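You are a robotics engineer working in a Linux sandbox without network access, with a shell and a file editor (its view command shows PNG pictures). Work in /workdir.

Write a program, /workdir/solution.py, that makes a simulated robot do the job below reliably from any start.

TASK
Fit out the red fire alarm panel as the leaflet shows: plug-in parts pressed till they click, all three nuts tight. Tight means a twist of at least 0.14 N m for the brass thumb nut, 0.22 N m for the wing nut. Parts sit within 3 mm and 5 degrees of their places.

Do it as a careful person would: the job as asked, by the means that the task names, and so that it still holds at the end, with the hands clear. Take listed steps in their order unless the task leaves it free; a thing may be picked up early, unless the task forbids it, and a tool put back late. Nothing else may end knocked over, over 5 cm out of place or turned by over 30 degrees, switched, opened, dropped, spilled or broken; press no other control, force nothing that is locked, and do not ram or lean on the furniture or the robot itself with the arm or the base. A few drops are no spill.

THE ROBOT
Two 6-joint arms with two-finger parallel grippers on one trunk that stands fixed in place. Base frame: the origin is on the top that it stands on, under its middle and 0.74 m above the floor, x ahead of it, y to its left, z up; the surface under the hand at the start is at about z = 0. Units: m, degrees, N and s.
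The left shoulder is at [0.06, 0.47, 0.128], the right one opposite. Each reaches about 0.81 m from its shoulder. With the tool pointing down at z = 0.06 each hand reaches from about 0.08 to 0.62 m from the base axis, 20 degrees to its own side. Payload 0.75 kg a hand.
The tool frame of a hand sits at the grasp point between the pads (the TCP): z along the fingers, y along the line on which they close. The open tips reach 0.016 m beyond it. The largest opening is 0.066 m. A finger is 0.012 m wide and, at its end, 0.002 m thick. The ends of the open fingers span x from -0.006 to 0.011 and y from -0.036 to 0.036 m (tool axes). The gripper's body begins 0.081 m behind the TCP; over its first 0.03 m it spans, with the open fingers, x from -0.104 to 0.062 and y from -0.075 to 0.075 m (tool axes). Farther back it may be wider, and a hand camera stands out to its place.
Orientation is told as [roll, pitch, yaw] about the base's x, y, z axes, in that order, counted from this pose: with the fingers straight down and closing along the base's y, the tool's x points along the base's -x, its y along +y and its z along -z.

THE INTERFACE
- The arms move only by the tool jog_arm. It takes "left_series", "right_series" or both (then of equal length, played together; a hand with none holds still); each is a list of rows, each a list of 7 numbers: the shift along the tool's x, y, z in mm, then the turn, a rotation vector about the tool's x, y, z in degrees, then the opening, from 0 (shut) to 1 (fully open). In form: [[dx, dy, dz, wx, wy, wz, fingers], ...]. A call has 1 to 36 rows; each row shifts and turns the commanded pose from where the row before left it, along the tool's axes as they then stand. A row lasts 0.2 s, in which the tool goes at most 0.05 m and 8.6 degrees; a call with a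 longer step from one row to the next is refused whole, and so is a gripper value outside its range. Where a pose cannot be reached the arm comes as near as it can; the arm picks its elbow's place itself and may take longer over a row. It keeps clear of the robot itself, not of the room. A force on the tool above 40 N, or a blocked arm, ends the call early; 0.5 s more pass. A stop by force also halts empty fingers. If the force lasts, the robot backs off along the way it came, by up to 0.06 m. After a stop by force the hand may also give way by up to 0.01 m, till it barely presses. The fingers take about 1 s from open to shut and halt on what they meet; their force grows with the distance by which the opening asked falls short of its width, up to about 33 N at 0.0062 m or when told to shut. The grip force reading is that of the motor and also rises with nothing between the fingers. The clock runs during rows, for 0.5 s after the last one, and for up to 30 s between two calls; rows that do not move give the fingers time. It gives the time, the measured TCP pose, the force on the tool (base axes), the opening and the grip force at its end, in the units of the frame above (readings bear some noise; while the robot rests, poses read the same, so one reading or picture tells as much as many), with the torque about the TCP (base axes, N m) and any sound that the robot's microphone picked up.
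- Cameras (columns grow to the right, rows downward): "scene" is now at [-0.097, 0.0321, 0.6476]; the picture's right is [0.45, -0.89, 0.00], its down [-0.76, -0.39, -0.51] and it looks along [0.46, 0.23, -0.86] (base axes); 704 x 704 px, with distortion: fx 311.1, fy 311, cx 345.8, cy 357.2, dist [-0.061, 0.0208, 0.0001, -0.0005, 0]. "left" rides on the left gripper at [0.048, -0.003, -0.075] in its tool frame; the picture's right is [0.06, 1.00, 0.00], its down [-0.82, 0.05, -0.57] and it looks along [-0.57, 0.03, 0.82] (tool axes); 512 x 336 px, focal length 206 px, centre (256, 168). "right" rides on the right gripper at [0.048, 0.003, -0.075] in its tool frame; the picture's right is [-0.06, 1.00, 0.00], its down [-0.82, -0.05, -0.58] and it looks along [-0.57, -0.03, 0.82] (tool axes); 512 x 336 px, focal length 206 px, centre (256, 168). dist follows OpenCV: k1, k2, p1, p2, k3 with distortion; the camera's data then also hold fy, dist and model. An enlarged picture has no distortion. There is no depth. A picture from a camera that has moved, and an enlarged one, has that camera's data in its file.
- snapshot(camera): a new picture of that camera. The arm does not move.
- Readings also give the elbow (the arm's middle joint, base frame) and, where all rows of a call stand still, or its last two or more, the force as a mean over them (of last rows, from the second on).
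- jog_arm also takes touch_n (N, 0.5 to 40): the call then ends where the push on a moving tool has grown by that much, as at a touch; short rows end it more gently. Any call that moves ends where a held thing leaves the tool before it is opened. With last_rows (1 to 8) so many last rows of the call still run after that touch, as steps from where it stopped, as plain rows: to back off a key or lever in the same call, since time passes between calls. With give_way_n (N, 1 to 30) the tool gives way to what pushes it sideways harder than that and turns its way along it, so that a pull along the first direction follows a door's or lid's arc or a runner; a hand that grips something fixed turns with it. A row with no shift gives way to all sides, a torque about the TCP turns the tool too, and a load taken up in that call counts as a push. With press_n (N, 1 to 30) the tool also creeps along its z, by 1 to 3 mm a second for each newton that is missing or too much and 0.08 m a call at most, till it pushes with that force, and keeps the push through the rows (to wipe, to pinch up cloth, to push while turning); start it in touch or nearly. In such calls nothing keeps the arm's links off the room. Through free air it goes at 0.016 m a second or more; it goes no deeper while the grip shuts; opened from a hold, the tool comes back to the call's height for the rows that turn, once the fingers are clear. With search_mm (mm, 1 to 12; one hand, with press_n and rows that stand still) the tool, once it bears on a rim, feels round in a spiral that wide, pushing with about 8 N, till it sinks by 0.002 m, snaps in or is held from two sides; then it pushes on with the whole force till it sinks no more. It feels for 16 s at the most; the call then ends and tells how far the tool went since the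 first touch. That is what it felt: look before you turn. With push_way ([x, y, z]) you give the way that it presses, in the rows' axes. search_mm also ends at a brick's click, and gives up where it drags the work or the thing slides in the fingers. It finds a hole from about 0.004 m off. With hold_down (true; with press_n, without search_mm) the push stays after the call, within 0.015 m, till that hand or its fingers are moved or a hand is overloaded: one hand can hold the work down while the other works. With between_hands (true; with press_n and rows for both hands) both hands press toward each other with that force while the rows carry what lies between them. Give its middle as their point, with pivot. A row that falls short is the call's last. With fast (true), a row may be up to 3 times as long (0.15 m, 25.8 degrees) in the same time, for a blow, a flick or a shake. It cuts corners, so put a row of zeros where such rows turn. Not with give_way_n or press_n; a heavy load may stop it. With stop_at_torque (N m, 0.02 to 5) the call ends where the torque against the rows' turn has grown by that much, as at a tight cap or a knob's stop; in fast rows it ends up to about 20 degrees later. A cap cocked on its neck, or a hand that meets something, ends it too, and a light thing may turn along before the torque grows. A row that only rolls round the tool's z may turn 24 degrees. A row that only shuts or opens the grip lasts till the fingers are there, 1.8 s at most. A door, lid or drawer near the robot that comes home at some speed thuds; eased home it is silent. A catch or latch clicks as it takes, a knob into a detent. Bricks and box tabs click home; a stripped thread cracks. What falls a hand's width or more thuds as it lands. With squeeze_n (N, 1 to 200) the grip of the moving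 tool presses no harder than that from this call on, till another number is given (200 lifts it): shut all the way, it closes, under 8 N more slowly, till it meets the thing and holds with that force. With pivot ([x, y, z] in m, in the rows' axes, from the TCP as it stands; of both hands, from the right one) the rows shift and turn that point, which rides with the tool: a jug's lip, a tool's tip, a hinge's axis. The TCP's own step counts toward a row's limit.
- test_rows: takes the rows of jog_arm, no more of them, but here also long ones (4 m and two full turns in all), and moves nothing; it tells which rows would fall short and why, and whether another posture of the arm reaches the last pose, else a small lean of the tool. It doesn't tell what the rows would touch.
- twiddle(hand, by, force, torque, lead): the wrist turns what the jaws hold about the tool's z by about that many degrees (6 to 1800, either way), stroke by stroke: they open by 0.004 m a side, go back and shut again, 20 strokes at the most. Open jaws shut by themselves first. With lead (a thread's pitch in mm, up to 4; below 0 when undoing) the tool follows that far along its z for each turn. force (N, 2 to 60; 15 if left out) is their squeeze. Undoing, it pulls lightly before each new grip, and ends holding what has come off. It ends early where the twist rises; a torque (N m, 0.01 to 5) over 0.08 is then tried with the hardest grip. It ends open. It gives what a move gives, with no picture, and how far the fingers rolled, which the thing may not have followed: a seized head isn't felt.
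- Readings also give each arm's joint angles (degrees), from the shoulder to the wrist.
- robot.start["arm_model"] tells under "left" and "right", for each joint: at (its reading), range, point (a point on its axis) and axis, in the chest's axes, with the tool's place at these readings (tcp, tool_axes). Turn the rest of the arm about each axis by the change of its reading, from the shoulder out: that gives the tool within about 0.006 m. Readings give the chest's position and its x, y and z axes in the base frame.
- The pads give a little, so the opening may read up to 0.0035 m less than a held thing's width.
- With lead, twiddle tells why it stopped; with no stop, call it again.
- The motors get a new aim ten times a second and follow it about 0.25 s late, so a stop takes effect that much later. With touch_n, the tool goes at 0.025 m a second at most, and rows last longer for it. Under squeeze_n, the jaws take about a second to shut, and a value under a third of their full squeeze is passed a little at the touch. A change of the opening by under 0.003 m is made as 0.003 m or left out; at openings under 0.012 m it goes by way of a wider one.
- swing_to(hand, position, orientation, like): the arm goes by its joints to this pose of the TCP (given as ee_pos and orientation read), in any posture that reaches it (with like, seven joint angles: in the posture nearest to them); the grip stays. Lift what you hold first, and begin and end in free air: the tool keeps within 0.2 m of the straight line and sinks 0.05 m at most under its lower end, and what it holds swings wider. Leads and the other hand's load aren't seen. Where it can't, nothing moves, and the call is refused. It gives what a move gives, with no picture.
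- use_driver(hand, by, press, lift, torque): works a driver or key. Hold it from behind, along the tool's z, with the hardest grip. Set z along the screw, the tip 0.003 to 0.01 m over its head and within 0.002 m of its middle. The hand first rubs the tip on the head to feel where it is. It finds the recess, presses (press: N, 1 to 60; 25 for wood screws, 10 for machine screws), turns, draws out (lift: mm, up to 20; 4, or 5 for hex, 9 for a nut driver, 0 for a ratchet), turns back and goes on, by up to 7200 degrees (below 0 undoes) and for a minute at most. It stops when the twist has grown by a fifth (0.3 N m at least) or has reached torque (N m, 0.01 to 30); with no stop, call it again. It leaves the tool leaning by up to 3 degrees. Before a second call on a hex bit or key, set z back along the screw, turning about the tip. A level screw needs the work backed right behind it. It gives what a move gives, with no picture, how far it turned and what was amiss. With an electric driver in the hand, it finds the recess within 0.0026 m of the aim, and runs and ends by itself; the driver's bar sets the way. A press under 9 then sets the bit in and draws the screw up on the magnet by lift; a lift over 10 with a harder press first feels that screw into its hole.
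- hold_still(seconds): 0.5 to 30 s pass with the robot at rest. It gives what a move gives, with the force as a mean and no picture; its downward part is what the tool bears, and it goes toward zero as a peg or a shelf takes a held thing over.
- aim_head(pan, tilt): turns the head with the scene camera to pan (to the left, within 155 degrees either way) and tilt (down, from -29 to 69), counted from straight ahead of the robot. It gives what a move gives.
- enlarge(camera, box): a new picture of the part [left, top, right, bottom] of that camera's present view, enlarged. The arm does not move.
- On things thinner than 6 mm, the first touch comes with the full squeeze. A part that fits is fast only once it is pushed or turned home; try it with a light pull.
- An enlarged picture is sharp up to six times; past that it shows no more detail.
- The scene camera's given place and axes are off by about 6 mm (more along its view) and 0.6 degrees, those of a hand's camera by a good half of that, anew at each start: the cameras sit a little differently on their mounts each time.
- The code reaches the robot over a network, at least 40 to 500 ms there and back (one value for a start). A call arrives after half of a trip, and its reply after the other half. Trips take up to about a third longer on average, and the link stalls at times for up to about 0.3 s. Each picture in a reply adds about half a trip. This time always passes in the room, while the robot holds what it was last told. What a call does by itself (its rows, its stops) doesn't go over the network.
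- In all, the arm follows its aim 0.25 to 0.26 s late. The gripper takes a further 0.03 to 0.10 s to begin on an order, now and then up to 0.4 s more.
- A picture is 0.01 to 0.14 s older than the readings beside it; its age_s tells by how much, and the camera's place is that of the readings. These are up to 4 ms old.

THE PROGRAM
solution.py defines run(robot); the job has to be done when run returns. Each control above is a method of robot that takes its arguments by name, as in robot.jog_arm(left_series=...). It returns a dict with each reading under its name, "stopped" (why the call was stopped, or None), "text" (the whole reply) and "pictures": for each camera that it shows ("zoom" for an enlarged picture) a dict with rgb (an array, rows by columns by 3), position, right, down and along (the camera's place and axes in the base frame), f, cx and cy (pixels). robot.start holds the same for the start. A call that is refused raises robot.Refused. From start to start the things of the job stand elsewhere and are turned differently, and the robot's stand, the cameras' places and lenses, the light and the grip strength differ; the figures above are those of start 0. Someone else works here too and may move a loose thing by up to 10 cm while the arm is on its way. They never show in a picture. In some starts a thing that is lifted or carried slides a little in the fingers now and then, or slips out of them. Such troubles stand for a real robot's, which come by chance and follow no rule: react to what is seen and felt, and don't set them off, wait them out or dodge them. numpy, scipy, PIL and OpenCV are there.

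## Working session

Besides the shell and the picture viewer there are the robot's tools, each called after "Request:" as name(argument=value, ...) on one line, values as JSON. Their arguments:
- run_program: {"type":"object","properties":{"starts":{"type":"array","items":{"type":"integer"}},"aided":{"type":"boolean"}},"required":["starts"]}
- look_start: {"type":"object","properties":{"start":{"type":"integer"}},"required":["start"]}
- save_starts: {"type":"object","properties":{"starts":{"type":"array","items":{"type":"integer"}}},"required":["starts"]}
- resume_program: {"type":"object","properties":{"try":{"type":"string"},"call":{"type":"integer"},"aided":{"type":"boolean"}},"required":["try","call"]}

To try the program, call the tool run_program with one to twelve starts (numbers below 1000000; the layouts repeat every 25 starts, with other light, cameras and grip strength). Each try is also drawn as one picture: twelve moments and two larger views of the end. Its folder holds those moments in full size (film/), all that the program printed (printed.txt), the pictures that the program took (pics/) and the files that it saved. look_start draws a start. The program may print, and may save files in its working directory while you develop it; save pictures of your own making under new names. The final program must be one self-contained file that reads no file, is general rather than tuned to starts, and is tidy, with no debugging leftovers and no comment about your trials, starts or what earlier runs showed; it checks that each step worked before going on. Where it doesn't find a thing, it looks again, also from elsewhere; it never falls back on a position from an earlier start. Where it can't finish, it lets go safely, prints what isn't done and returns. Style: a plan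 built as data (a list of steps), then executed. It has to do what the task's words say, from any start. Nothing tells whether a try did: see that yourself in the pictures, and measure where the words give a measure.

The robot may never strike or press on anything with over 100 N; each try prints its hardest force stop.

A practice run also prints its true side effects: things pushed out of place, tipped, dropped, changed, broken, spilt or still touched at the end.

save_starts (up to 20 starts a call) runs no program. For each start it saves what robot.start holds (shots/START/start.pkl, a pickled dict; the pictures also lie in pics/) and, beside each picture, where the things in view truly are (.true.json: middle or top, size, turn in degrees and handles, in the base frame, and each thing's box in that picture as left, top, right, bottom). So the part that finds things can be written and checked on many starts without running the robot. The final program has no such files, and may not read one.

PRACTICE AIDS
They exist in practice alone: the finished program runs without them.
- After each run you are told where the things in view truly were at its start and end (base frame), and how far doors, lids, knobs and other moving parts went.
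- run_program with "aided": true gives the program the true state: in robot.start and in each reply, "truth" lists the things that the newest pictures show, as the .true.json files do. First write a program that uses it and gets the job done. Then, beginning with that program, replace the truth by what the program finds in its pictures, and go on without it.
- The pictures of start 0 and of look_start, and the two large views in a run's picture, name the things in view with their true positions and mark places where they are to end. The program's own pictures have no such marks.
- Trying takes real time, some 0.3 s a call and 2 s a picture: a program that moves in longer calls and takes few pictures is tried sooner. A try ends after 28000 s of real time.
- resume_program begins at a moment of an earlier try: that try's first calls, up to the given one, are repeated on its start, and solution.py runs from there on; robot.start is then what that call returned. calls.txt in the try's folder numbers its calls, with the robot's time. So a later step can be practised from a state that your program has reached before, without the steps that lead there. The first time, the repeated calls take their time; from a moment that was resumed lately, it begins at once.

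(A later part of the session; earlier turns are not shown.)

```bash
cd /workdir && cat src/k_job.py src/l_plan.py
```

```text
# ---------------------------------------------------------------------------
# The job: skills for one part at a time, and what to do when one of them fails.
# ---------------------------------------------------------------------------

SCENERY = (CASE, NEIGHBOUR, LEAFLET, BOARD, MAT, REST)
SEARCH_ORDER = (*SCENERY, STRAP, BATTERY, BATTERY, SUPPLY, DISPLAY, BLUE_PLUG, CARD, CARD, ORANGE_PLUG, YELLOW_PLUG, FUSE, FUSE,
                THUMB_NUT, THUMB_NUT, WHITE_PLUG, BUZZER, RELAY, RELAY, WING_NUT)
LOOKOUTS = tuple(np.array([x, y, 0]) for x in (0.38, 0.25, 0.51, 0.12, 0.62) for y in (0, -0.38, 0.38))
MOST_MOVES, MOST_MISHAPS, MOST_STROKES = 60, 15, 30
TIGHT_MARGINS = ((2, 0.17), (7, 0.1))    # so many readings in a row are to be so much over the twist that is asked
FLIPS = (np.eye(4), turn(z=math.pi), turn(y=math.pi), turn(x=math.pi))


class Job:
    def __init__(self, robot):
        self.robot, self.head = robot, Head(robot)
        self.arms = [Arm(robot, side) for side in ("left", "right")]
        self.things = [Thing(kind) for kind in SEARCH_ORDER]
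        self.case, self.shunned, self.stale = self.of_kind(CASE)[0], [], False
        self.case.fitted = True

    def of_kind(self, kind):
        return [thing for thing in self.things if thing.kind is kind]

    def others(self, thing):
        return [other for other in self.things if other is not thing]

    def held_by(self, arm):
        return next((thing for thing in self.things if thing.holder is arm), None)

    def around(self, thing, point=None):
        return bodies_near(self.others(thing), thing.middle if point is None else point)

    def nearest_arm(self, point):
        return min(self.arms, key=lambda arm: norm(arm.shoulder[:3, 3] - point))

    def seat(self, step):
        return self.of_kind(step.base)[0].T @ shift(*np.multiply(step.place, MM))

    def sits(self, T, step):
        """Whether a part in this pose is in its seat, though it may not be home yet."""
        off = inverse(self.seat(step)) @ T
        square = step.twist or (off @ step.kind.likenesses)[:, 0, 0].max() > math.cos(6 * DEG)
        return square and norm(off[:2, 3]) < 3 * MM and off[2, 3] < step.entered * MM and lean(T) < (6 if step.twist or step.clicks else 3.5) * DEG

    def move_panel(self, step):
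        for thing in self.things:
            thing.T = step @ thing.T if thing.fitted else thing.T

    # Moving ------------------------------------------------------------------

    def travel(self, arm, goal, jaws=None):
        """Takes a hand to a pose; out of a tight place and into one it goes slowly and straight."""
        load, fixed = self.held_by(arm), obstacles(self.things)
        if np.isnan(joint_angles(arm.shoulder, goal)).any():
            raise Trouble(f"out of the {arm.side} arm's reach")
        own = carried_blocks(arm, jaws or arm.opening, load)
        if rise := headroom(arm, arm.tool, own, fixed):
            arm.slide(shift(z=rise) @ arm.tool, stride=0.015)
        arm.jaws, above = jaws or arm.jaws, shift(z=(rise := headroom(arm, goal, own, fixed))) @ goal
        arm.go(travel_path(arm, q := joint_angles(arm.shoulder, above), own, fixed))
        arm.swing(q)
        if rise:
            arm.settle(above, 1.2 * MM)
            arm.slide(goal, stride=0.015)

    def park(self, arm):
        goal = pose((0.24, math.copysign(0.5, arm.shoulder[1, 3]), 0.3), TOOL_DOWN)
        if not arm.is_at(goal, 0.02):
            self.travel(arm, goal)

    def use(self, arm):
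        """Clears the other arm away."""
        self.park(self.arms[1 - self.arms.index(arm)])
        return arm

    # Looking -----------------------------------------------------------------

    def survey(self, kinds=SEARCH_ORDER):
        """Checks from the head where the loose things are, and looks for those that are not there."""
        for arm in self.arms:
            self.park(arm)
        survey, self.stale = Survey(self.head.survey(), self.things), False
        if not self.case.examined:
            self.find_panel(survey)
        loose = [t for t in self.things if t.kind in kinds and not t.holder and not t.fitted]
        for thing in placed(loose):
            survey.confirm(thing)
        for anywhere in (False, True):
            for thing in loose:
                if thing.T is None:
                    survey.find(thing, survey.GOOD if anywhere or thing.kind in SCENERY else survey.SURE, anywhere)
        return survey

    def find_panel(self, survey):
        """Finds the case; if it has been shifted, so has all that is in it."""
        found = Thing(CASE)
        Survey(survey.views, []).find(found, survey.GOOD)
        if self.case.T is None:
            self.case.T = found.T
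        elif found.T is not None and found.T[:3, 0] @ self.case.T[:3, 0] > 0.7:
            self.move_panel(upright(found.T, self.case.T[2, 3]) @ inverse(upright(self.case.T)))
        self.case.examined = self.case.T is not None

    def seek(self, thing):
        """Looks for a thing from the head, then with the hands' cameras: where it was last seen, and all over the bench."""
        self.survey()
        for spot in LOOKOUTS if thing.last_seen is None else (thing.last_seen[:3, 3] * (1, 1, 0), *LOOKOUTS):
            arm = self.nearest_arm(spot)
            if thing.T is None and (goal := overlook(arm, spot, self.things)) is not None:
                self.travel(self.use(arm), goal, FULL_OPENING)
                survey = Survey([arm.look(spot + y * goal[:3, 1], 0.09) for y in (0, -0.14, 0.14)], self.things)
                survey.find(thing, survey.FAIR, True)
        if thing.T is None:
            raise Trouble(f"no {thing.kind.name} is in sight")

    def find_case(self):
        """Starts the calibration with the case as the head sees it."""
        views = self.survey(SCENERY[:3]).views
        if self.case.T is None:
            raise Trouble("the panel case is not in sight")
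        calibration = Calibration([*self.arms, self.head], upright(self.case.T, 0))
        for view in sorted(views, key=lambda v: norm(v.pixels(self.case.middle) - v.centre)):
            if view.inside(view.pixels(apply(calibration.case, CASE.shape.points))).mean() > 0.3:
                calibration.sight_case(self.head, view, CASE.shape)
        return calibration

    def prepare(self):
        """Finds the case, calibrates the cameras and the arms on it, and then finds everything else."""
        calibration = self.find_case()
        for arm in self.arms:
            self.calibrate(self.use(arm), calibration)
        self.case.T = calibration.case
        for thing in self.others(self.case):
            thing.T = None
        self.survey()
        return True

    def calibrate(self, arm, calibration):
        rng, tools = np.random.default_rng(0), []
        for yaw, pitch, roll, x, y, away in rng.uniform((-180, -35, -40, -50, -30, 220), (180, 45, 40, 50, 30, 400), (3000, 6)):
            R = turn(z=yaw * DEG) @ turn(y=pitch * DEG) @ turn(x=roll * DEG) @ pose(axes=TOOL_DOWN)
            target = apply(calibration.case, np.array([x, y, 20]) * MM)
            tools.append(pose(target) @ R @ pose(-arm.mount[:3, 3] - away * MM * np.array([-0.28, 0, 0.96])))
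        tools = np.array(tools)
        tools = tools[posture_cost(joint_angles(arm.shoulder, tools)) < 1]
        hands = blocks(tools, hand_boxes(0, 66))
        low, high = (hands[..., :3] - extents(hands)).min(1), (hands[..., :3] + extents(hands)).max(1)
        tools = tools[(low[:, 2] > 0.125) & (low[:, 0] > 0.08) & (high[:, 0] < 0.5)][:150]
        unseen = blocks(np.eye(4), spans([span(400, 0, 700, 2000, 0, 90)]))
        arm.jaws = FULL_OPENING
        for q in calibration.best_postures(arm, list(joint_angles(arm.shoulder, tools)), 7):
            arm.go(travel_path(arm, q, carried_blocks(arm, arm.jaws, None), np.vstack([obstacles(self.things), unseen])))
            calibration.sight_case(arm, arm.look(), CASE.shape)
        views, openings = [], []
        for jaws in (0.05, 0.03, 0.012):
            arm.grip(jaws)
            views.append(arm.look(apply(arm.tool, (0, 0, 5 * MM)), 0.026))
            openings.append(arm.opening)
        calibration.sight_fingers(arm, views, openings)
        arm.jaws = FULL_OPENING

    def sight(self, arm, thing, earlier=(), reach=8 * MM):
        """Fits a lying thing in a new picture from a hand and in earlier ones; gives the new picture."""
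        kind, others, ground = thing.kind, self.around(thing), ground_at(self.others(thing), thing.middle)
        view = arm.look(thing.middle, norm(kind.size) / 2 + reach + 8 * MM)
        views, spreads = [*earlier, view], (7, 3.5, 1.8, 1.0)
        tips = 3 * DEG if kind is BOARD or kind.size.max() < 0.07 else DEG
        stiffness = doubt((5 * MM, 5 * MM, 2 * MM), (tips, tips, 10 * DEG))

        def best(shape, poses, keep):
            starts = [T for _, T in search(view, shape, poses, reach, others, 0.6 * MM, keep)]
            return max((refine(views, shape, T, stiffness, others, spreads) for T in starts),
                       key=lambda f: f.score, default=Fit(thing.T))

        def put_down(T):
            middle = apply(T, kind.middle)
            height = apply(kind.resting(T, 0, 0, ground), kind.middle)[2]
            return kind.resting(T, *view.on_level(view.pixels(middle), height)[:2], ground)

        if apply(thing.T, kind.corners)[:, 2].min() < -MM:
            thing.T = put_down(thing.T)
        fit = refine(views, thing.shape, thing.T, stiffness, others, spreads)
        if fit.score < 0.6 or not earlier:
            turns = (0,) if kind.turns > 2 and lean(thing.T) < 0.5 else (0, -6, 6)
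            poses = [nudged(thing.T, np.r_[0, 0, 0, 0, 0, a * DEG], thing.middle) for a in turns]
            fit = max(fit, best(thing.shape, poses, 2), key=lambda f: f.score - 0.03 * (f is not fit))
        if fit.score < (0.4 if thing.examined else 0.55) and kind not in SUPPORTS:
            poses = [kind.resting(turn(z=a * DEG) @ rest, *thing.middle[:2], ground) for rest in kind.rests
                     for a in range(0, 180 if kind.marked else 360, 12)]
            anew = best(kind.shape, poses, 6)
            if anew.score > fit.score + 0.08:
                fit, thing.votes, thing.examined = anew, None, False
        flat = put_down(levelled(fit.T))
        if norm(difference(flat, fit.T) * (0, 0, 25, 1, 1, 0)) < 9 * DEG:
            flat = refine(views, thing.shape, flat, doubt((5 * MM, 5 * MM, 0.2 * MM), (0.2 * DEG, 0.2 * DEG, 10 * DEG)), others, spreads)
            fit = max(fit, flat, key=lambda f: f.score + 0.05 * (f is flat))
        if fit.score < 0.38:
            thing.doubt()
            self.stale |= thing.T is None
            raise Trouble(f"the {kind.name} is not where it was")
        thing.T = fit.T
        return view

    def tell_way_up(self, thing, view, T):
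        """Adds what a view shows of a block's marks to what earlier ones did; gives the turn that its pose then needs."""
        if not thing.kind.marked:
            return FLIPS[0]
        middle, others = pose(thing.kind.middle), self.around(thing, apply(T, thing.kind.middle))
        flips = [middle @ flip @ inverse(middle) for flip in FLIPS]
        votes = np.array([mark_evidence(view, thing.kind.close, T @ flip, others) for flip in flips])
        best = votes.argmax() if thing.votes is None else ((votes := votes + thing.votes) + (0.03, 0, 0, 0)).argmax()
        thing.votes = votes[np.arange(4) ^ best]
        return flips[best] if best else FLIPS[0]

    def examine(self, arm, thing, near):
        """Looks at a thing aslant, for its exact place, its way up and the places of its neighbours."""
        self.travel(arm, viewpoint(arm, thing, self.others(thing), near), FULL_OPENING)
        wide, surroundings = arm.look(), thing.blocks[None] + np.r_[0, 0, 0, [0.04] * 3, [0] * 9]
        for other in placed(self.others(thing)):
            if not other.fitted and clearance(surroundings, other.blocks)[0] < 0:
                stiffness = doubt((4 * MM, 4 * MM, 0.5 * MM), (0.5 * DEG, 0.5 * DEG, 2 * DEG))
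                for _, T in search(wide, other.shape, [other.T], 9 * MM, self.around(other), keep=1):
                    fit = refine([wide], other.shape, T, stiffness, self.around(other), guess=other.T)
                    other.T = fit.T if fit.score > 0.45 and fit.count > 25 else other.T
        view = self.sight(arm, thing, reach=0.014)
        thing.T, thing.examined = thing.T @ self.tell_way_up(thing, view, thing.T), True

    def sight_held(self, arm, thing, view):
        """Fits the held thing, which may have slid along the pads."""
        tool, slid = arm.tool, difference(thing.grasp, thing.gripped) * (1, 0, 1, 0, 1, 0)
        guess, others = tool @ nudged(thing.gripped, slid), self.around(thing, tool[:3, 3])
        stiffness = doubt((2 * MM, 0.6 * MM, 2 * MM), (2 * DEG, 4 * DEG, 1.5 * DEG), tool)
        fit = refine([view], thing.shape, tool @ thing.grasp, stiffness, others, (5, 2.5, 1.3, 0.9), guess)
        if fit.score < 0.55:
            pads = tool @ pose((PAD_MIDDLE, 0, TIP - 2 * MM))
            poses = [pads @ turn(y=a * DEG) @ shift(z=z * MM) @ inverse(pads) @ guess for a in (0, -8, 8, -18, 18, -30, 30) for z in (0, -4, 4)]
            for _, T in search(view, thing.shape, poses, 5 * MM, others, 0.5 * MM, 5, level=False):
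                along_pads = tool @ nudged(thing.gripped, difference(inverse(tool) @ T, thing.gripped) * (1, 0, 1, 0, 1, 0))
                other = refine([view], thing.shape, T, stiffness, others, (4, 2, 1.3, 0.9), along_pads)
                other.score -= 0.1
                fit = max(fit, other, key=lambda f: f.score)
        if fit.score > 0.3:
            thing.grasp = inverse(tool) @ fit.T

    def look_at_held(self, arm, thing, beyond=0.0):
        if not arm.holds(thing.width):
            raise Trouble(f"the {thing.kind.name} is not in the fingers")
        middle = apply(shift(z=-beyond / 2) @ arm.tool @ thing.grasp, thing.kind.middle)
        view = arm.look(middle, norm(thing.kind.size) / 2 + beyond / 2 + 0.01)
        if not thing.askew:
            self.sight_held(arm, thing, view)
        return view

    def sight_panel(self, views, step):
        """Fits the case or the board in close views, and then the sharp edges inside the case if they matter."""
        stiffness, spreads = doubt((1.5 * MM, 1.5 * MM, 0.5 * MM), (0.15 * DEG, 0.15 * DEG, 0.5 * DEG)), (5, 2.5, 1.3, 0.9)

        def fit_of(base, shape, reach=0):
            others = [t.body for t in self.others(base) if t.fitted and t is not self.case]
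            starts = [T for _, T in search(views[-1], shape, [base.T], reach, others, keep=2)] if reach else [base.T]
            return max((refine(views, shape, T, stiffness, others, spreads) for T in starts), key=lambda f: f.score, default=Fit(base.T))

        base = self.of_kind(step.base)[0]
        fit = fit_of(base, base.kind.shape)
        if fit.score < 0.42:
            fit = max(fit, fit_of(base, base.kind.shape, 0.012), key=lambda f: f.score - 0.08 * (f is not fit))
< truncated lines 270-328 >
...     thing.askew, thing.width = route.askew, round(arm.opening / MM) + 2 if route.askew else route.width
        arm.slide(shift(z=HOVER) @ arm.tool, stride=0.015, learn=False)
        self.look_at_held(arm, thing)
        self.shunned.pop()

    def reach_round(self, arm, thing, goal, above):
        """Lowers the open fingers round a thing."""
        arm.clicked = False
        arm.lower(goal, above, 1.1 * MM, stride=7 * MM)
        miss = difference(goal, arm.tool)[:3]
        if miss[2] < -2.5 * MM or (np.abs(miss @ goal[:3, :3]) > np.array([4, 3.5, 5]) * MM).any():
            raise Trouble(f"the fingers did not get round the {thing.kind.name}")

    def close_on(self, arm, thing, width, leeway=5):
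        jaws = arm.jaws
        arm.grip(0)
        if not arm.holds(width, leeway):
            arm.grip(jaws)
            thing.examined = False
            raise Trouble(f"the fingers missed the {thing.kind.name}")

    def let_go(self, arm, thing, T):
        arm.relax()
        arm.grip(opening_for(thing.width) * MM)
        thing.T, thing.holder = T, None
        arm.slide(raised(arm.tool, HOVER), stride=0.015, learn=False)

    def set_down(self, thing, station):
        arm = thing.holder
        self.travel(arm, shift(z=0.03) @ station @ inverse(thing.grasp))
        self.look_at_held(arm, thing)
        goal = station @ inverse(thing.grasp)
        arm.slide(shift(z=8 * MM) @ goal)
        arm.lower(shift(z=-1.8 * MM) @ goal, 5 * MM, 2 * MM, stride=3.5 * MM)
        if thing.askew or thing.failures or thing.kind is WING_NUT:
            thing.examined, thing.votes = False, None
        if station[2, 2] > 0.5:
            station = thing.kind.resting(levelled(station), *station[:2, 3], ground_at(self.things, station[:3, 3]))
        self.let_go(arm, thing, shift(*(arm.tool @ thing.grasp)[:2, 3] - station[:2, 3]) @ station)

    def height(self, thing, step):
        """How far the held part still is over its seat."""
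        return (thing.holder.tool @ thing.grasp)[2, 3] - self.seat(step)[2, 3]

    def enter(self, thing, step, turned):
        """Guides a held part into the mouth of its seat, and lowers it till it meets something."""
        arm, mouth = thing.holder, step.depth * MM

        def goal(height):
            return shift(z=height) @ self.seat(step) @ turned @ inverse(thing.grasp)

        def bottom():
            return (arm.tool @ thing.grasp)[:3, 3]

        def look(beyond):
            view = self.look_at_held(arm, thing, beyond)
            if beyond > 0.02 and (flip := self.tell_way_up(thing, view, arm.tool @ thing.grasp)) is not FLIPS[0]:
                thing.grasp, thing.gripped, thing.T = thing.grasp @ flip, thing.gripped @ flip, thing.T @ flip
                raise Trouble(f"the {thing.kind.name} is held the wrong way round")
            view.screens.append((thing.shape, arm.tool @ thing.grasp))
            return view

        def is_in():
            return arm.clicked or self.height(thing, step) < step.entered * MM

        self.travel(arm, goal(mouth + 0.022))
        views = [look(0.03)]
        self.sight_panel(views, step)
        arm.slide(goal(mouth + 7 * MM))
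        for _ in range(3):
            views[1:] = [look(0.015)]
            self.sight_panel(views, step)
            if arm.is_at(goal(self.height(thing, step)), 1.8 * MM, bottom()):
                break
            arm.settle(goal(mouth + 7 * MM), MM, bottom(), tries=2)
        arm.lower(goal(mouth - 2 * MM), 3.5 * MM, 0.45 * MM, bottom)
        arm.touch_down(self.height(thing, step) + 0.5 * MM)
        if not is_in():
            arm.feel_round()
            arm.touch_down(self.height(thing, step) + 0.5 * MM)
        if not arm.clicked:
            self.look_at_held(arm, thing)
        if not is_in():
            raise Trouble(f"the {thing.kind.name} did not enter its seat")

    def insert(self, thing, step, turned):
        arm = thing.holder
        arm.clicked, thing.failures = False, thing.failures + 1
        try:
            self.enter(thing, step, turned)
            if step.clicks:
                arm.press_home()
        except Trouble:
            if not (step.clicks and arm.clicked):
                raise
        height = self.height(thing, step) if step.twist else 2 * MM * (step.clicks and not arm.clicked)
        thing.fitted, thing.failures = True, 0
        self.let_go(arm, thing, shift(z=height) @ self.seat(step) @ turned)
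        if not step.twist and not step.clicks:
            self.sight_seated(arm, thing, step)
        thing.secured = arm.clicked if step.clicks else not step.twist

    def secure(self, thing, step):
        """Tightens a nut, presses a plug-in part home, or looks whether another part sits well."""
        if step.twist:
            self.tighten(thing, step)
        elif step.clicks:
            self.push_home(thing, step)
        else:
            arm = self.use(self.nearest_arm(thing.middle))
            self.travel(arm, viewpoint(arm, thing, self.others(thing), arm.joints), FULL_OPENING)
            self.sight_seated(arm, thing, step)
        thing.secured = True

    def push_home(self, thing, step):
        """Presses with the fingertips on a part that stands in its socket; one that will not click is taken out again."""
        thing.failures += 1
        if thing.failures > 2:
            thing.fitted, thing.examined = False, False
            raise Trouble(f"the {thing.kind.name} is stuck in its socket")
        arm, tool = fingertip_on(self.arms, self.others(thing), thing)
        self.travel(self.use(arm), shift(z=0.02) @ thing.T @ tool, 0.04)
        self.sight_seated(arm, thing, step)
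        arm.grip(0)
        arm.clicked = False
        arm.slide(shift(z=8 * MM) @ thing.T @ tool)
        arm.lower(thing.T @ tool, 4 * MM, 0.7 * MM, lambda: apply(arm.tool, (PAD_MIDDLE, 0, TIP)))
        with contextlib.suppress(Trouble):
            arm.touch_down(6 * MM)
            arm.press_home()
        arm.relax()
        arm.slide(shift(z=HOVER) @ arm.tool, stride=0.015, learn=False)
        if not arm.clicked:
            raise Trouble(f"the {thing.kind.name} did not click")
        thing.T = pose(self.seat(step)[:3, 3], thing.T)

    def tighten(self, nut, step):
        """Runs a nut down its stud by rolls of the wrist, till the twist is well over what is asked."""
        wrench = Wrench(self.arms, self.others(nut), nut)
        arm, jaws = self.use(wrench.arm), opening_for(wrench.sweep) * MM
        self.travel(arm, shift(z=0.025) @ wrench.start(), jaws)
        for _ in range(MOST_STROKES):
            self.sight_seated(arm, nut, step)
            goal = wrench.start()
            arm.roll(joint_angles(arm.shoulder, goal)[5] - arm.joints[5])
            if arm.tool[2, 3] - goal[2, 3] < 0.01:
                arm.settle(goal, 0.9 * MM, tries=3)
            self.reach_round(arm, nut, goal, 0.012)
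            self.close_on(arm, nut, wrench.width)
            first, near_seat = arm.joints[5], nut.T[2, 3] - self.seat(step)[2, 3] < 1.8 * MM
            arm.press(8 if near_seat else 3)
            tight = self.wind(arm, wrench.last, 5 * DEG if near_seat else 15 * DEG, step.twist)
            turned = arm.joints[5] - first
            nut.T = nut.T @ turn(z=-turned) @ shift(z=-0.9 * MM * turned / 2 / math.pi)
            arm.relax()
            arm.grip(jaws)
            if tight and near_seat:
                return arm.slide(shift(z=HOVER) @ arm.tool, stride=0.015, learn=False)
        raise Trouble(f"the {nut.kind.name} does not get tight")

    def wind(self, arm, last, stride, twist):
        """Rolls on to the last joint's angle; tells whether the nut got tight on the way."""
        while last - arm.joints[5] > 4 * DEG:
            if not arm.roll(min(last - arm.joints[5], MOST_ROWS * stride), stride, stop_at_torque=0.12):
                twists = []
                while len(twists) < 6 or (len(twists) < 30 and np.mean(twists[-3:]) > 0.15 and arm.joints[5] < last + 4 * DEG):
                    arm.roll(1.5 * DEG)
                    twists.append(arm.twist)
                    if any(sum(twists[-count:]) / count > twist + margin for count, margin in TIGHT_MARGINS):
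                        return True
        return False

    def recover(self):
        """Lifts the hands clear after a mishap, and takes note of what they no longer hold."""
        for arm in self.arms:
            thing = self.held_by(arm)
            with contextlib.suppress(Trouble):
                if thing:
                    arm.grip(0)
                    if not arm.holds(thing.width):
                        self.note_fall(arm, thing)
                elif arm.jaws == 0:
                    arm.grip(min(arm.opening + SPARE_OPENING * MM, FULL_OPENING))
                if arm.tool[2, 3] < 0.15:
                    arm.relax()
                    arm.follow(arm.line(shift(z=0.03) @ arm.tool, stride=0.01), learn=False)

    def note_fall(self, arm, thing):
        """A thing that has left the fingers is first looked for beneath them."""
        T = arm.tool @ thing.grasp
        middle = apply(T, thing.kind.middle)
        thing.holder, thing.T = None, thing.kind.resting(levelled(T), *middle[:2], ground_at(self.others(thing), middle))
        thing.examined, thing.votes, thing.misses = False, None, []
        arm.grip(opening_for(thing.width) * MM)

    # One step of the plan ----------------------------------------------------

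    def route(self, step):
        """The best route for a part that will do for a step, or else for one that is in its way."""
        def plan(thing, seat=None, things=self.things, askew=False):
            return Route(self.arms, things, thing, seat, step.tilt_cost, self.shunned, askew)

        seat = self.seat(step)
        if held := next((t for t in self.things if t.holder), None):
            route = plan(held, seat) if held.kind is step.kind and held.failures < 3 else None
            return route if route and route.works else plan(held)
        parts = [t for t in self.of_kind(step.kind) if not t.fitted]
        if not placed(parts):
            self.seek(parts[0])
        route = min((plan(t, seat) for t in placed(parts)), key=lambda r: (r.cost - 3 * r.thing.examined, r.thing.examined))
        if route.works or not route.thing.examined:
            return route
        for thing in placed(parts):
            if (route := plan(thing, seat, askew=True)).works:
                return route
            for other in sorted(placed(self.others(thing)), key=lambda t: norm(t.middle - thing.middle))[:5]:
                if other.kind.grips and not other.fitted and plan(thing, seat, self.others(other), True).works:
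                    if (route := plan(other, askew=True)).works:
                        return route
        for thing in parts:
            thing.examined, self.stale = False, True
        raise Trouble(f"no way to handle the {step.kind.name}")

    def advance(self, step):
        """Does the next piece of a step; tells whether the step is then done."""
        for thing in self.of_kind(step.kind):
            if thing.fitted and not thing.secured:
                self.secure(thing, step)
                return True
        if self.stale:
            self.survey()
        route = self.route(step)
        thing = route.thing
        if not thing.examined:
            arm = route.arm if route.works else self.nearest_arm(thing.middle)
            self.examine(self.use(arm), thing, joint_angles(arm.shoulder, thing.T @ inverse(route.grasp)) if route.works else arm.joints)
            thing.fitted = thing.kind is step.kind and thing.failures < 3 and self.sits(thing.T, step)
        elif not route.works:
            raise Trouble(f"no place for the {thing.kind.name}")
        elif not thing.holder:
            self.use(route.arm)
            self.pick(thing, route)
        elif route.station is not None:
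            self.set_down(thing, route.next_pose())
        else:
            self.insert(thing, step, inverse(self.seat(step)) @ route.next_pose())
        return thing.secured

    def persist(self, work):
        """Calls on a piece of work till it tells that it is done, recovering from what goes wrong; tells whether it got done."""
        mishaps = 0
        for _ in range(MOST_MOVES):
            try:
                if work():
                    return True
            except (Trouble, self.robot.Refused) as trouble:
                print(f"Mishap: {trouble}.")
                self.recover()
                if (mishaps := mishaps + 1) == MOST_MISHAPS:
                    break
        return False

    def withdraw(self):
        """Sets down what the hands still hold, and takes them clear of the work."""
        for thing in self.things:
            if thing.holder:
                route = Route(self.arms, self.things, thing)
                self.set_down(thing, route.next_pose() if route.works else thing.T)
        for arm in self.arms:
            self.park(arm)
        return True


# ---------------------------------------------------------------------------
# The plan, as the leaflet shows it. Places are millimetres in the frame of the case or the board.
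# ---------------------------------------------------------------------------

class Step(collections.namedtuple("Step", "kind base place depth clicks twist tilt_cost", defaults=(False, 0, 5))):
    """depth: how far the part sinks into its seat. twist: what makes a nut tight. tilt_cost: how much a slanted grasp harms."""

    @property
    def entered(self):
        """The greatest height over its seat at which a part is surely in."""
        return self.depth - 1.4 if self.clicks or self.twist else 2.6


PLAN = [
    Step(BOARD, CASE, (-20, 43, 16), 11, tilt_cost=2),
    *(Step(THUMB_NUT, BOARD, (x + 20, y - 43, 2), 9, twist=0.14, tilt_cost=1) for x, y in STUDS),
    *(Step(plug, BOARD, (x, 36, 2), 8, clicks=True)
      for plug, x in ((ORANGE_PLUG, -57), (BLUE_PLUG, -19), (YELLOW_PLUG, 19), (WHITE_PLUG, 57))),
    *(Step(CARD, BOARD, (x, -8, 2), 10, clicks=True) for x in (-76, -42)),
    *(Step(RELAY, BOARD, (x, 2, 2), 6, clicks=True) for x in (42, 74)),
    Step(BUZZER, BOARD, (60, -32, 2), 5.2, clicks=True),
    *(Step(FUSE, BOARD, (x, -36, 2), 7, clicks=True) for x in (-12, 24)),
    Step(DISPLAY, CASE, (113, -60, 36), 6, clicks=True),
    Step(SUPPLY, CASE, (118, 52, 6), 10),
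    *(Step(BATTERY, CASE, (x, -62, 6), 10, tilt_cost=1) for x in (-87, 23)),
    Step(STRAP, CASE, (*TALL_STUD, 59), 16, tilt_cost=1),
    Step(WING_NUT, CASE, (*TALL_STUD, 71), 13, twist=0.22, tilt_cost=0),
]


def run(robot):
    job, left = Job(robot), list(PLAN)
    if job.persist(job.prepare):
        while left and job.persist(functools.partial(job.advance, left[0])):
            left.pop(0)
    job.persist(job.withdraw)
    print("Not done: " + ", ".join(step.kind.name for step in left) + "." if left else "The panel is fitted out.")
```

```bash
cd /workdir && cat dev/t_plan.py dev/e14.py dev/x17.py dev/trace.py
```

```text
exec(open('/workdir/dev/lib.py').read())
KINDS={k.name:k for k in globals().values() if isinstance(k,Kind)}
class A:
    def __init__(s,side,y): s.side=side;s.shoulder=shift(.06,y,.128);s.joints=joint_angles(s.shoulder,pose((.24,y*1.06,.3),TOOL_DOWN))
for k in sys.argv[1:]:
    J=Job.__new__(Job);J.arms=[A('L',.47),A('R',-.47)];J.things=[];J.shunned=[]
    for n,T in pickle.load(open(f'/workdir/tmp/found{k}.pkl','rb')): t=Thing(KINDS[n]);t.T=T;t.examined=True;J.things.append(t)
    J.case=J.things[0];J.case.fitted=True;t0=time.time();s=f'{k}: '
    for st in PLAN:
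        try:
            t1=time.time();r=J.route(st)
            if r.askew or r.thing.kind is not st.kind or r.cost>12: s+=f'{st.kind.name}: {r.thing.kind.name} {r.arm.side} askew={r.askew} w={r.width} tilt={tilts(r.thing.T@inverse(r.grasp))/DEG:.0f} c={r.cost:.0f} {time.time()-t1:.0f}s; '
            t=r.thing if r.thing.kind is st.kind else [t for t in J.of_kind(st.kind) if not t.fitted][0]
        except Trouble as e: s+=f'!!{e}; ';t=[t for t in J.of_kind(st.kind) if not t.fitted][0]
        t.T=J.seat(st);t.fitted=True
        try:
            if st.clicks: fingertip_on(J.arms,J.others(t),t)
            if st.twist: w=Wrench(J.arms,J.others(t),t);s+=f'[{(w.last-w.first)/DEG:.0f}]'
        except Trouble as e: s+=f'!!{e}; '
    print(s,f'{time.time()-t0:.0f}s',flush=True)
import os
def run(robot):
    J=Job(robot);k=int(os.getcwd().split('start')[-1].split('_')[0]);t0=time.time()
    try:
        if 'tweak' in globals(): tweak(J,k)
        J.persist(J.prepare)
        for i in STEPS.get(k,range(20)):
            step=PLAN[i];tr('STEP',i,step.kind.name,f"{J.arms[0].robot.start['clock'] and ''}{max(a.reply['clock'] for a in J.arms):.0f}s");save()
            if not J.persist(functools.partial(J.advance,step)):
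                print('FAILED',i);tr('FAILED',i);J.persist(J.withdraw)
                for t in J.of_kind(step.kind):
                    if t.fitted: t.secured=True
                if i==0: break
        J.persist(J.withdraw)
    except Exception: tr(traceback.format_exc());print(traceback.format_exc()[-300:])
    finish()
STEPS={}

MOST_MISHAPS=5
STEPS={0:[0,1,3,19],1:[0,5,7,9],2:[0,9,11,12],3:[0,8,10,13],4:[14,15,16,17,18,19],5:[0,1,2,6],6:[14,15,16,17,18,19],7:[0,3,7,11,14],8:[0,2,12,14],9:[0,9,10,18],10:[0,3,4,5,6],11:[0,7,8,11,15]}
STEPS[0]=[16,17,18,19]
def tweak(J,k):
    if k in(1,2,11):
        lower=Arm.lower
        def off(A,goal,hold,within,*a,**kw): return lower(A,shift(1.6*MM,1.2*MM)@goal if within<.5*MM else goal,hold,within,*a,**kw)
        Arm.lower=off
    if k in(3,7):
        home=Arm.press_home
        Arm.press_home=lambda A:None if J.held_by(A) else home(A)

import pickle,time,traceback,resource
np.set_printoptions(precision=1,suppress=True,linewidth=220)
U=np.r_[[1000]*3,[1/DEG]*3];LOG=[];TR=open('trace.txt','w');CALLS=[0];JOB=[None]
def tr(*a): print(*a,file=TR,flush=True)
def save(): pickle.dump(LOG,open('log.pkl','wb'));pickle.dump(JL,open('joints.pkl','wb'))
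def state(): return [(t.kind.name,t.T,t.holder.side if t.holder else None,t.grasp,t.fitted) for t in JOB[0].things] if JOB[0] else []
def wrap(owner,name,after=None,before=None):
    f=getattr(owner,name)
    def g(*a,**k):
        b=before(*a,**k) if before else None
        r=f(*a,**k)
        if after: after(r,b,*a,**k)
        return r
    setattr(owner,name,g)
def keep(view,b,arm,*a,**k):
    side=getattr(arm,'side','scene');view.no=len(LOG)
    LOG.append(dict(rgb=cv2.imencode('.jpg',view.rgb,[1,95])[1],f=view.f,cx=view.centre[0]+.5,cy=view.centre[1]+.5,T=view.T,reading=view.reading,side=side,
        tool=arm.tool if side!='scene' else None,opening=getattr(arm,'opening',None),before=state()))
wrap(Arm,'look',keep);wrap(Head,'look',keep)
def note(tag):
    LOG[-1]['tag']=tag;LOG[-1]['after']=state();return f'#{len(LOG)-1}'
def t_follow(r,b,A,path,push=None,**k):
    e=difference(A.tool,tool_pose(A.shoulder,path[-1]))*U
    tr(f"   {A.reply['clock']:.0f}s {A.side[0]} n={len(path)} d={difference(A.tool,b)[:3]*1000} err={e} F={A.force}",f'push={-push[-1][2]:.0f}' if push is not None else '',A.reply['stopped'] or '',[v for k,v in A.reply.items() if 'sound' in k or 'hear' in k] or '') if not k.get('quiet') and not (push is not None and len(path)==2 and abs(path[1][5]-path[0][5])>DEG) else 0
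wrap(Arm,'follow',t_follow,lambda A,*a,**k:A.tool)
wrap(Arm,'grip',lambda r,b,A,j,**k:tr(f'   grip {j*1000:.0f} -> {A.opening*1000:.1f} {A.reply[A.side+"_gripper_force"]} moved {difference(A.tool,b)*U}',A.reply['stopped'] or ''),lambda A,*a,**k:A.tool)
FITS=[];_refine=refine
def refine(*a,**k): FITS.append(_refine(*a,**k));return FITS[-1]
def mid(t,T): return T@pose(t.kind.middle)
wrap(Job,'sight',lambda r,b,J,A,t,*a,**k:tr('  sight',note('sight '+t.kind.name),[round(f.score,2) for f in FITS],difference(mid(t,t.T),mid(t,b))*U,'at',t.middle*1000,'low',round(apply(t.T,t.kind.corners)[:,2].min()*1000,1)),lambda J,A,t,*a,**k:(FITS.clear(),t.T)[1])
wrap(Job,'sight_held',lambda r,b,J,A,t,v:tr('  held',note('held '+t.kind.name),[round(f.score,2) for f in FITS],difference(t.grasp,b)*U,f'o={A.opening*1000:.1f}'),lambda J,A,t,v:(FITS.clear(),t.grasp)[1])
wrap(Job,'sight_panel',lambda r,b,J,v,s:(tr('  panel',note('panel'),[(round(f.score,2),f.count) for f in FITS],difference(J.seat(s),b)*U),FITS.clear()),lambda J,v,s:(FITS.clear(),J.seat(s))[1])
wrap(Job,'examine',lambda r,b,J,A,t,n:note('examined'))
wrap(Job,'tell_way_up',lambda r,b,J,t,*a:t.kind.marked and tr('   marks',None if b is None else (b*100).round(),(t.votes*100).round(),'' if r is FLIPS[0] else 'FLIP'),lambda J,t,*a:t.votes)
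def t_route(r,b,J,step): tr(f' route {r.thing.kind.name} {r.arm.side[0]} {"station" if r.station is not None else "seat"} {"askew"*int(r.askew)} cost {r.cost:.1f} w={r.width} cpu {time.process_time():.0f}')
wrap(Job,'route',t_route)
for n in('pick','set_down','insert','examine','park','survey','tighten','recover','push_home','seek','note_fall','find_panel'):
    if hasattr(Job,n): wrap(Job,n,None,lambda J,*a,n=n,**k:tr(' *',n) if n!='park' else None)
wrap(Job,'survey',lambda r,b,J,*a,**k:tr(' survey',note('survey'),'missing',[t.kind.name for t in J.things if t.T is None][:6]))
wrap(Job,'__init__',lambda r,b,J,robot:JOB.__setitem__(0,J))
wrap(Calibration,'sight_case',lambda r,b,C,e,*a:tr('  cal',getattr(e,'side','head'),round(r.score,2),r.count))
wrap(Calibration,'sight_fingers',lambda r,b,C,A,*a:tr('  fingers',round(r.score,2),A.errors/np.r_[[MM]*3,[DEG]*8,[MM]*3,[DEG]*3]))
JL=[]
def t_send(r,b,A,rows,**k):
    if not r: tr('   !!',A.reply['stopped'],[(x,v) for x,v in A.reply.items() if 'reach' in x],A.tool[:3,3]*1000,A.joints/DEG)
wrap(Arm,'send',t_send)
wrap(Arm,'follow',lambda r,b,A,path,push=None,**k:JL.append((A.side,A.reply['clock'],b[0],b[1],A.reading,joint_angles(A.given_shoulder,A.aim),path[-1]-A.zeros,A.bias.copy(),A.aim_known and r,push is not None,k,A.reply[A.side+'_joint angles'],getattr(JOB[0].held_by(A),'kind',CASE).name,A.force)),lambda A,*a,**k:(A.reading,joint_angles(A.given_shoulder,A.aim)))
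wrap(Arm,'roll',lambda r,b,A,a,*x,**k:tr(f'   roll {a/DEG:.1f} q6={A.joints[5]/DEG:.1f} tw={A.twist:.2f} lag={(joint_angles(A.given_shoulder,A.aim)[5]-A.reading[5])/DEG:.1f} o={A.opening*1000:.1f} d={difference(A.tool,b)[:3]*1000}',[(k,v) for k,v in A.reply.items() if 'hear' in k] or ''),lambda A,*a,**k:A.tool)
wrap(Job,'sight_seated',lambda r,b,J,A,t,s:tr('  seated',note('seated'),[round(f.score,2) for f in FITS],(t.T-J.seat(s))[:3,3]*1000,round(difference(t.T,b)[5]/DEG,1),'lean',[round(lean(f.T)/DEG,1) for f in FITS]),lambda J,A,t,s:(FITS.clear(),t.T)[1])
wrap(Arm,'feel_round',lambda r,b,A:tr('   felt',difference(A.tool,b)*U,FELT[0],A.clicked),lambda A:A.tool)
FELT=[0];HEARD=set()
def t_listen(r,b,A,reply):
    h=[(k,v) for k,v in reply.items() if 'hear' in k]
    if h: tr('   HEARD',h,reply.get('clock'))
wrap(Arm,'listen',t_listen)
wrap(Arm,'send',lambda r,b,A,rows,**k:'search_mm' in k and FELT.__setitem__(0,(A.reply['stopped'],A.force,[(x,v) for x,v in A.reply.items() if not x.startswith(('left','right','chest','head','text','pict','stopped'))])))
wrap(Arm,'swing',lambda r,b,A,q:tr(f"   {A.reply['clock']:.0f}s swing moved {difference(A.tool,b[0])[:3]*1000} bias was {b[1]/DEG}",'' if A.aim_known else 'AIM UNKNOWN'),lambda A,q:(A.tool,A.bias))
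def t_trouble(self,*a): Exception.__init__(self,*a);tr('TROUBLE',*a,f'#{len(LOG)-1}',[round(f.score,2) for f in FITS[-4:]])
Trouble.__init__=t_trouble
wrap(Job,'enter',lambda r,b,J,t,s,u:tr('  entered h',round(J.height(t,s)*1000,1),'tilt',round(float(tilts(t.holder.tool))/DEG)))
wrap(Job,'let_go',None,lambda J,A,t,T:tr('  let go',difference(A.tool@t.grasp,T)*U))
def finish(): save();print(f'cpu {time.process_time():.0f} s, {resource.getrusage(0).ru_maxrss//1024} MB')
```

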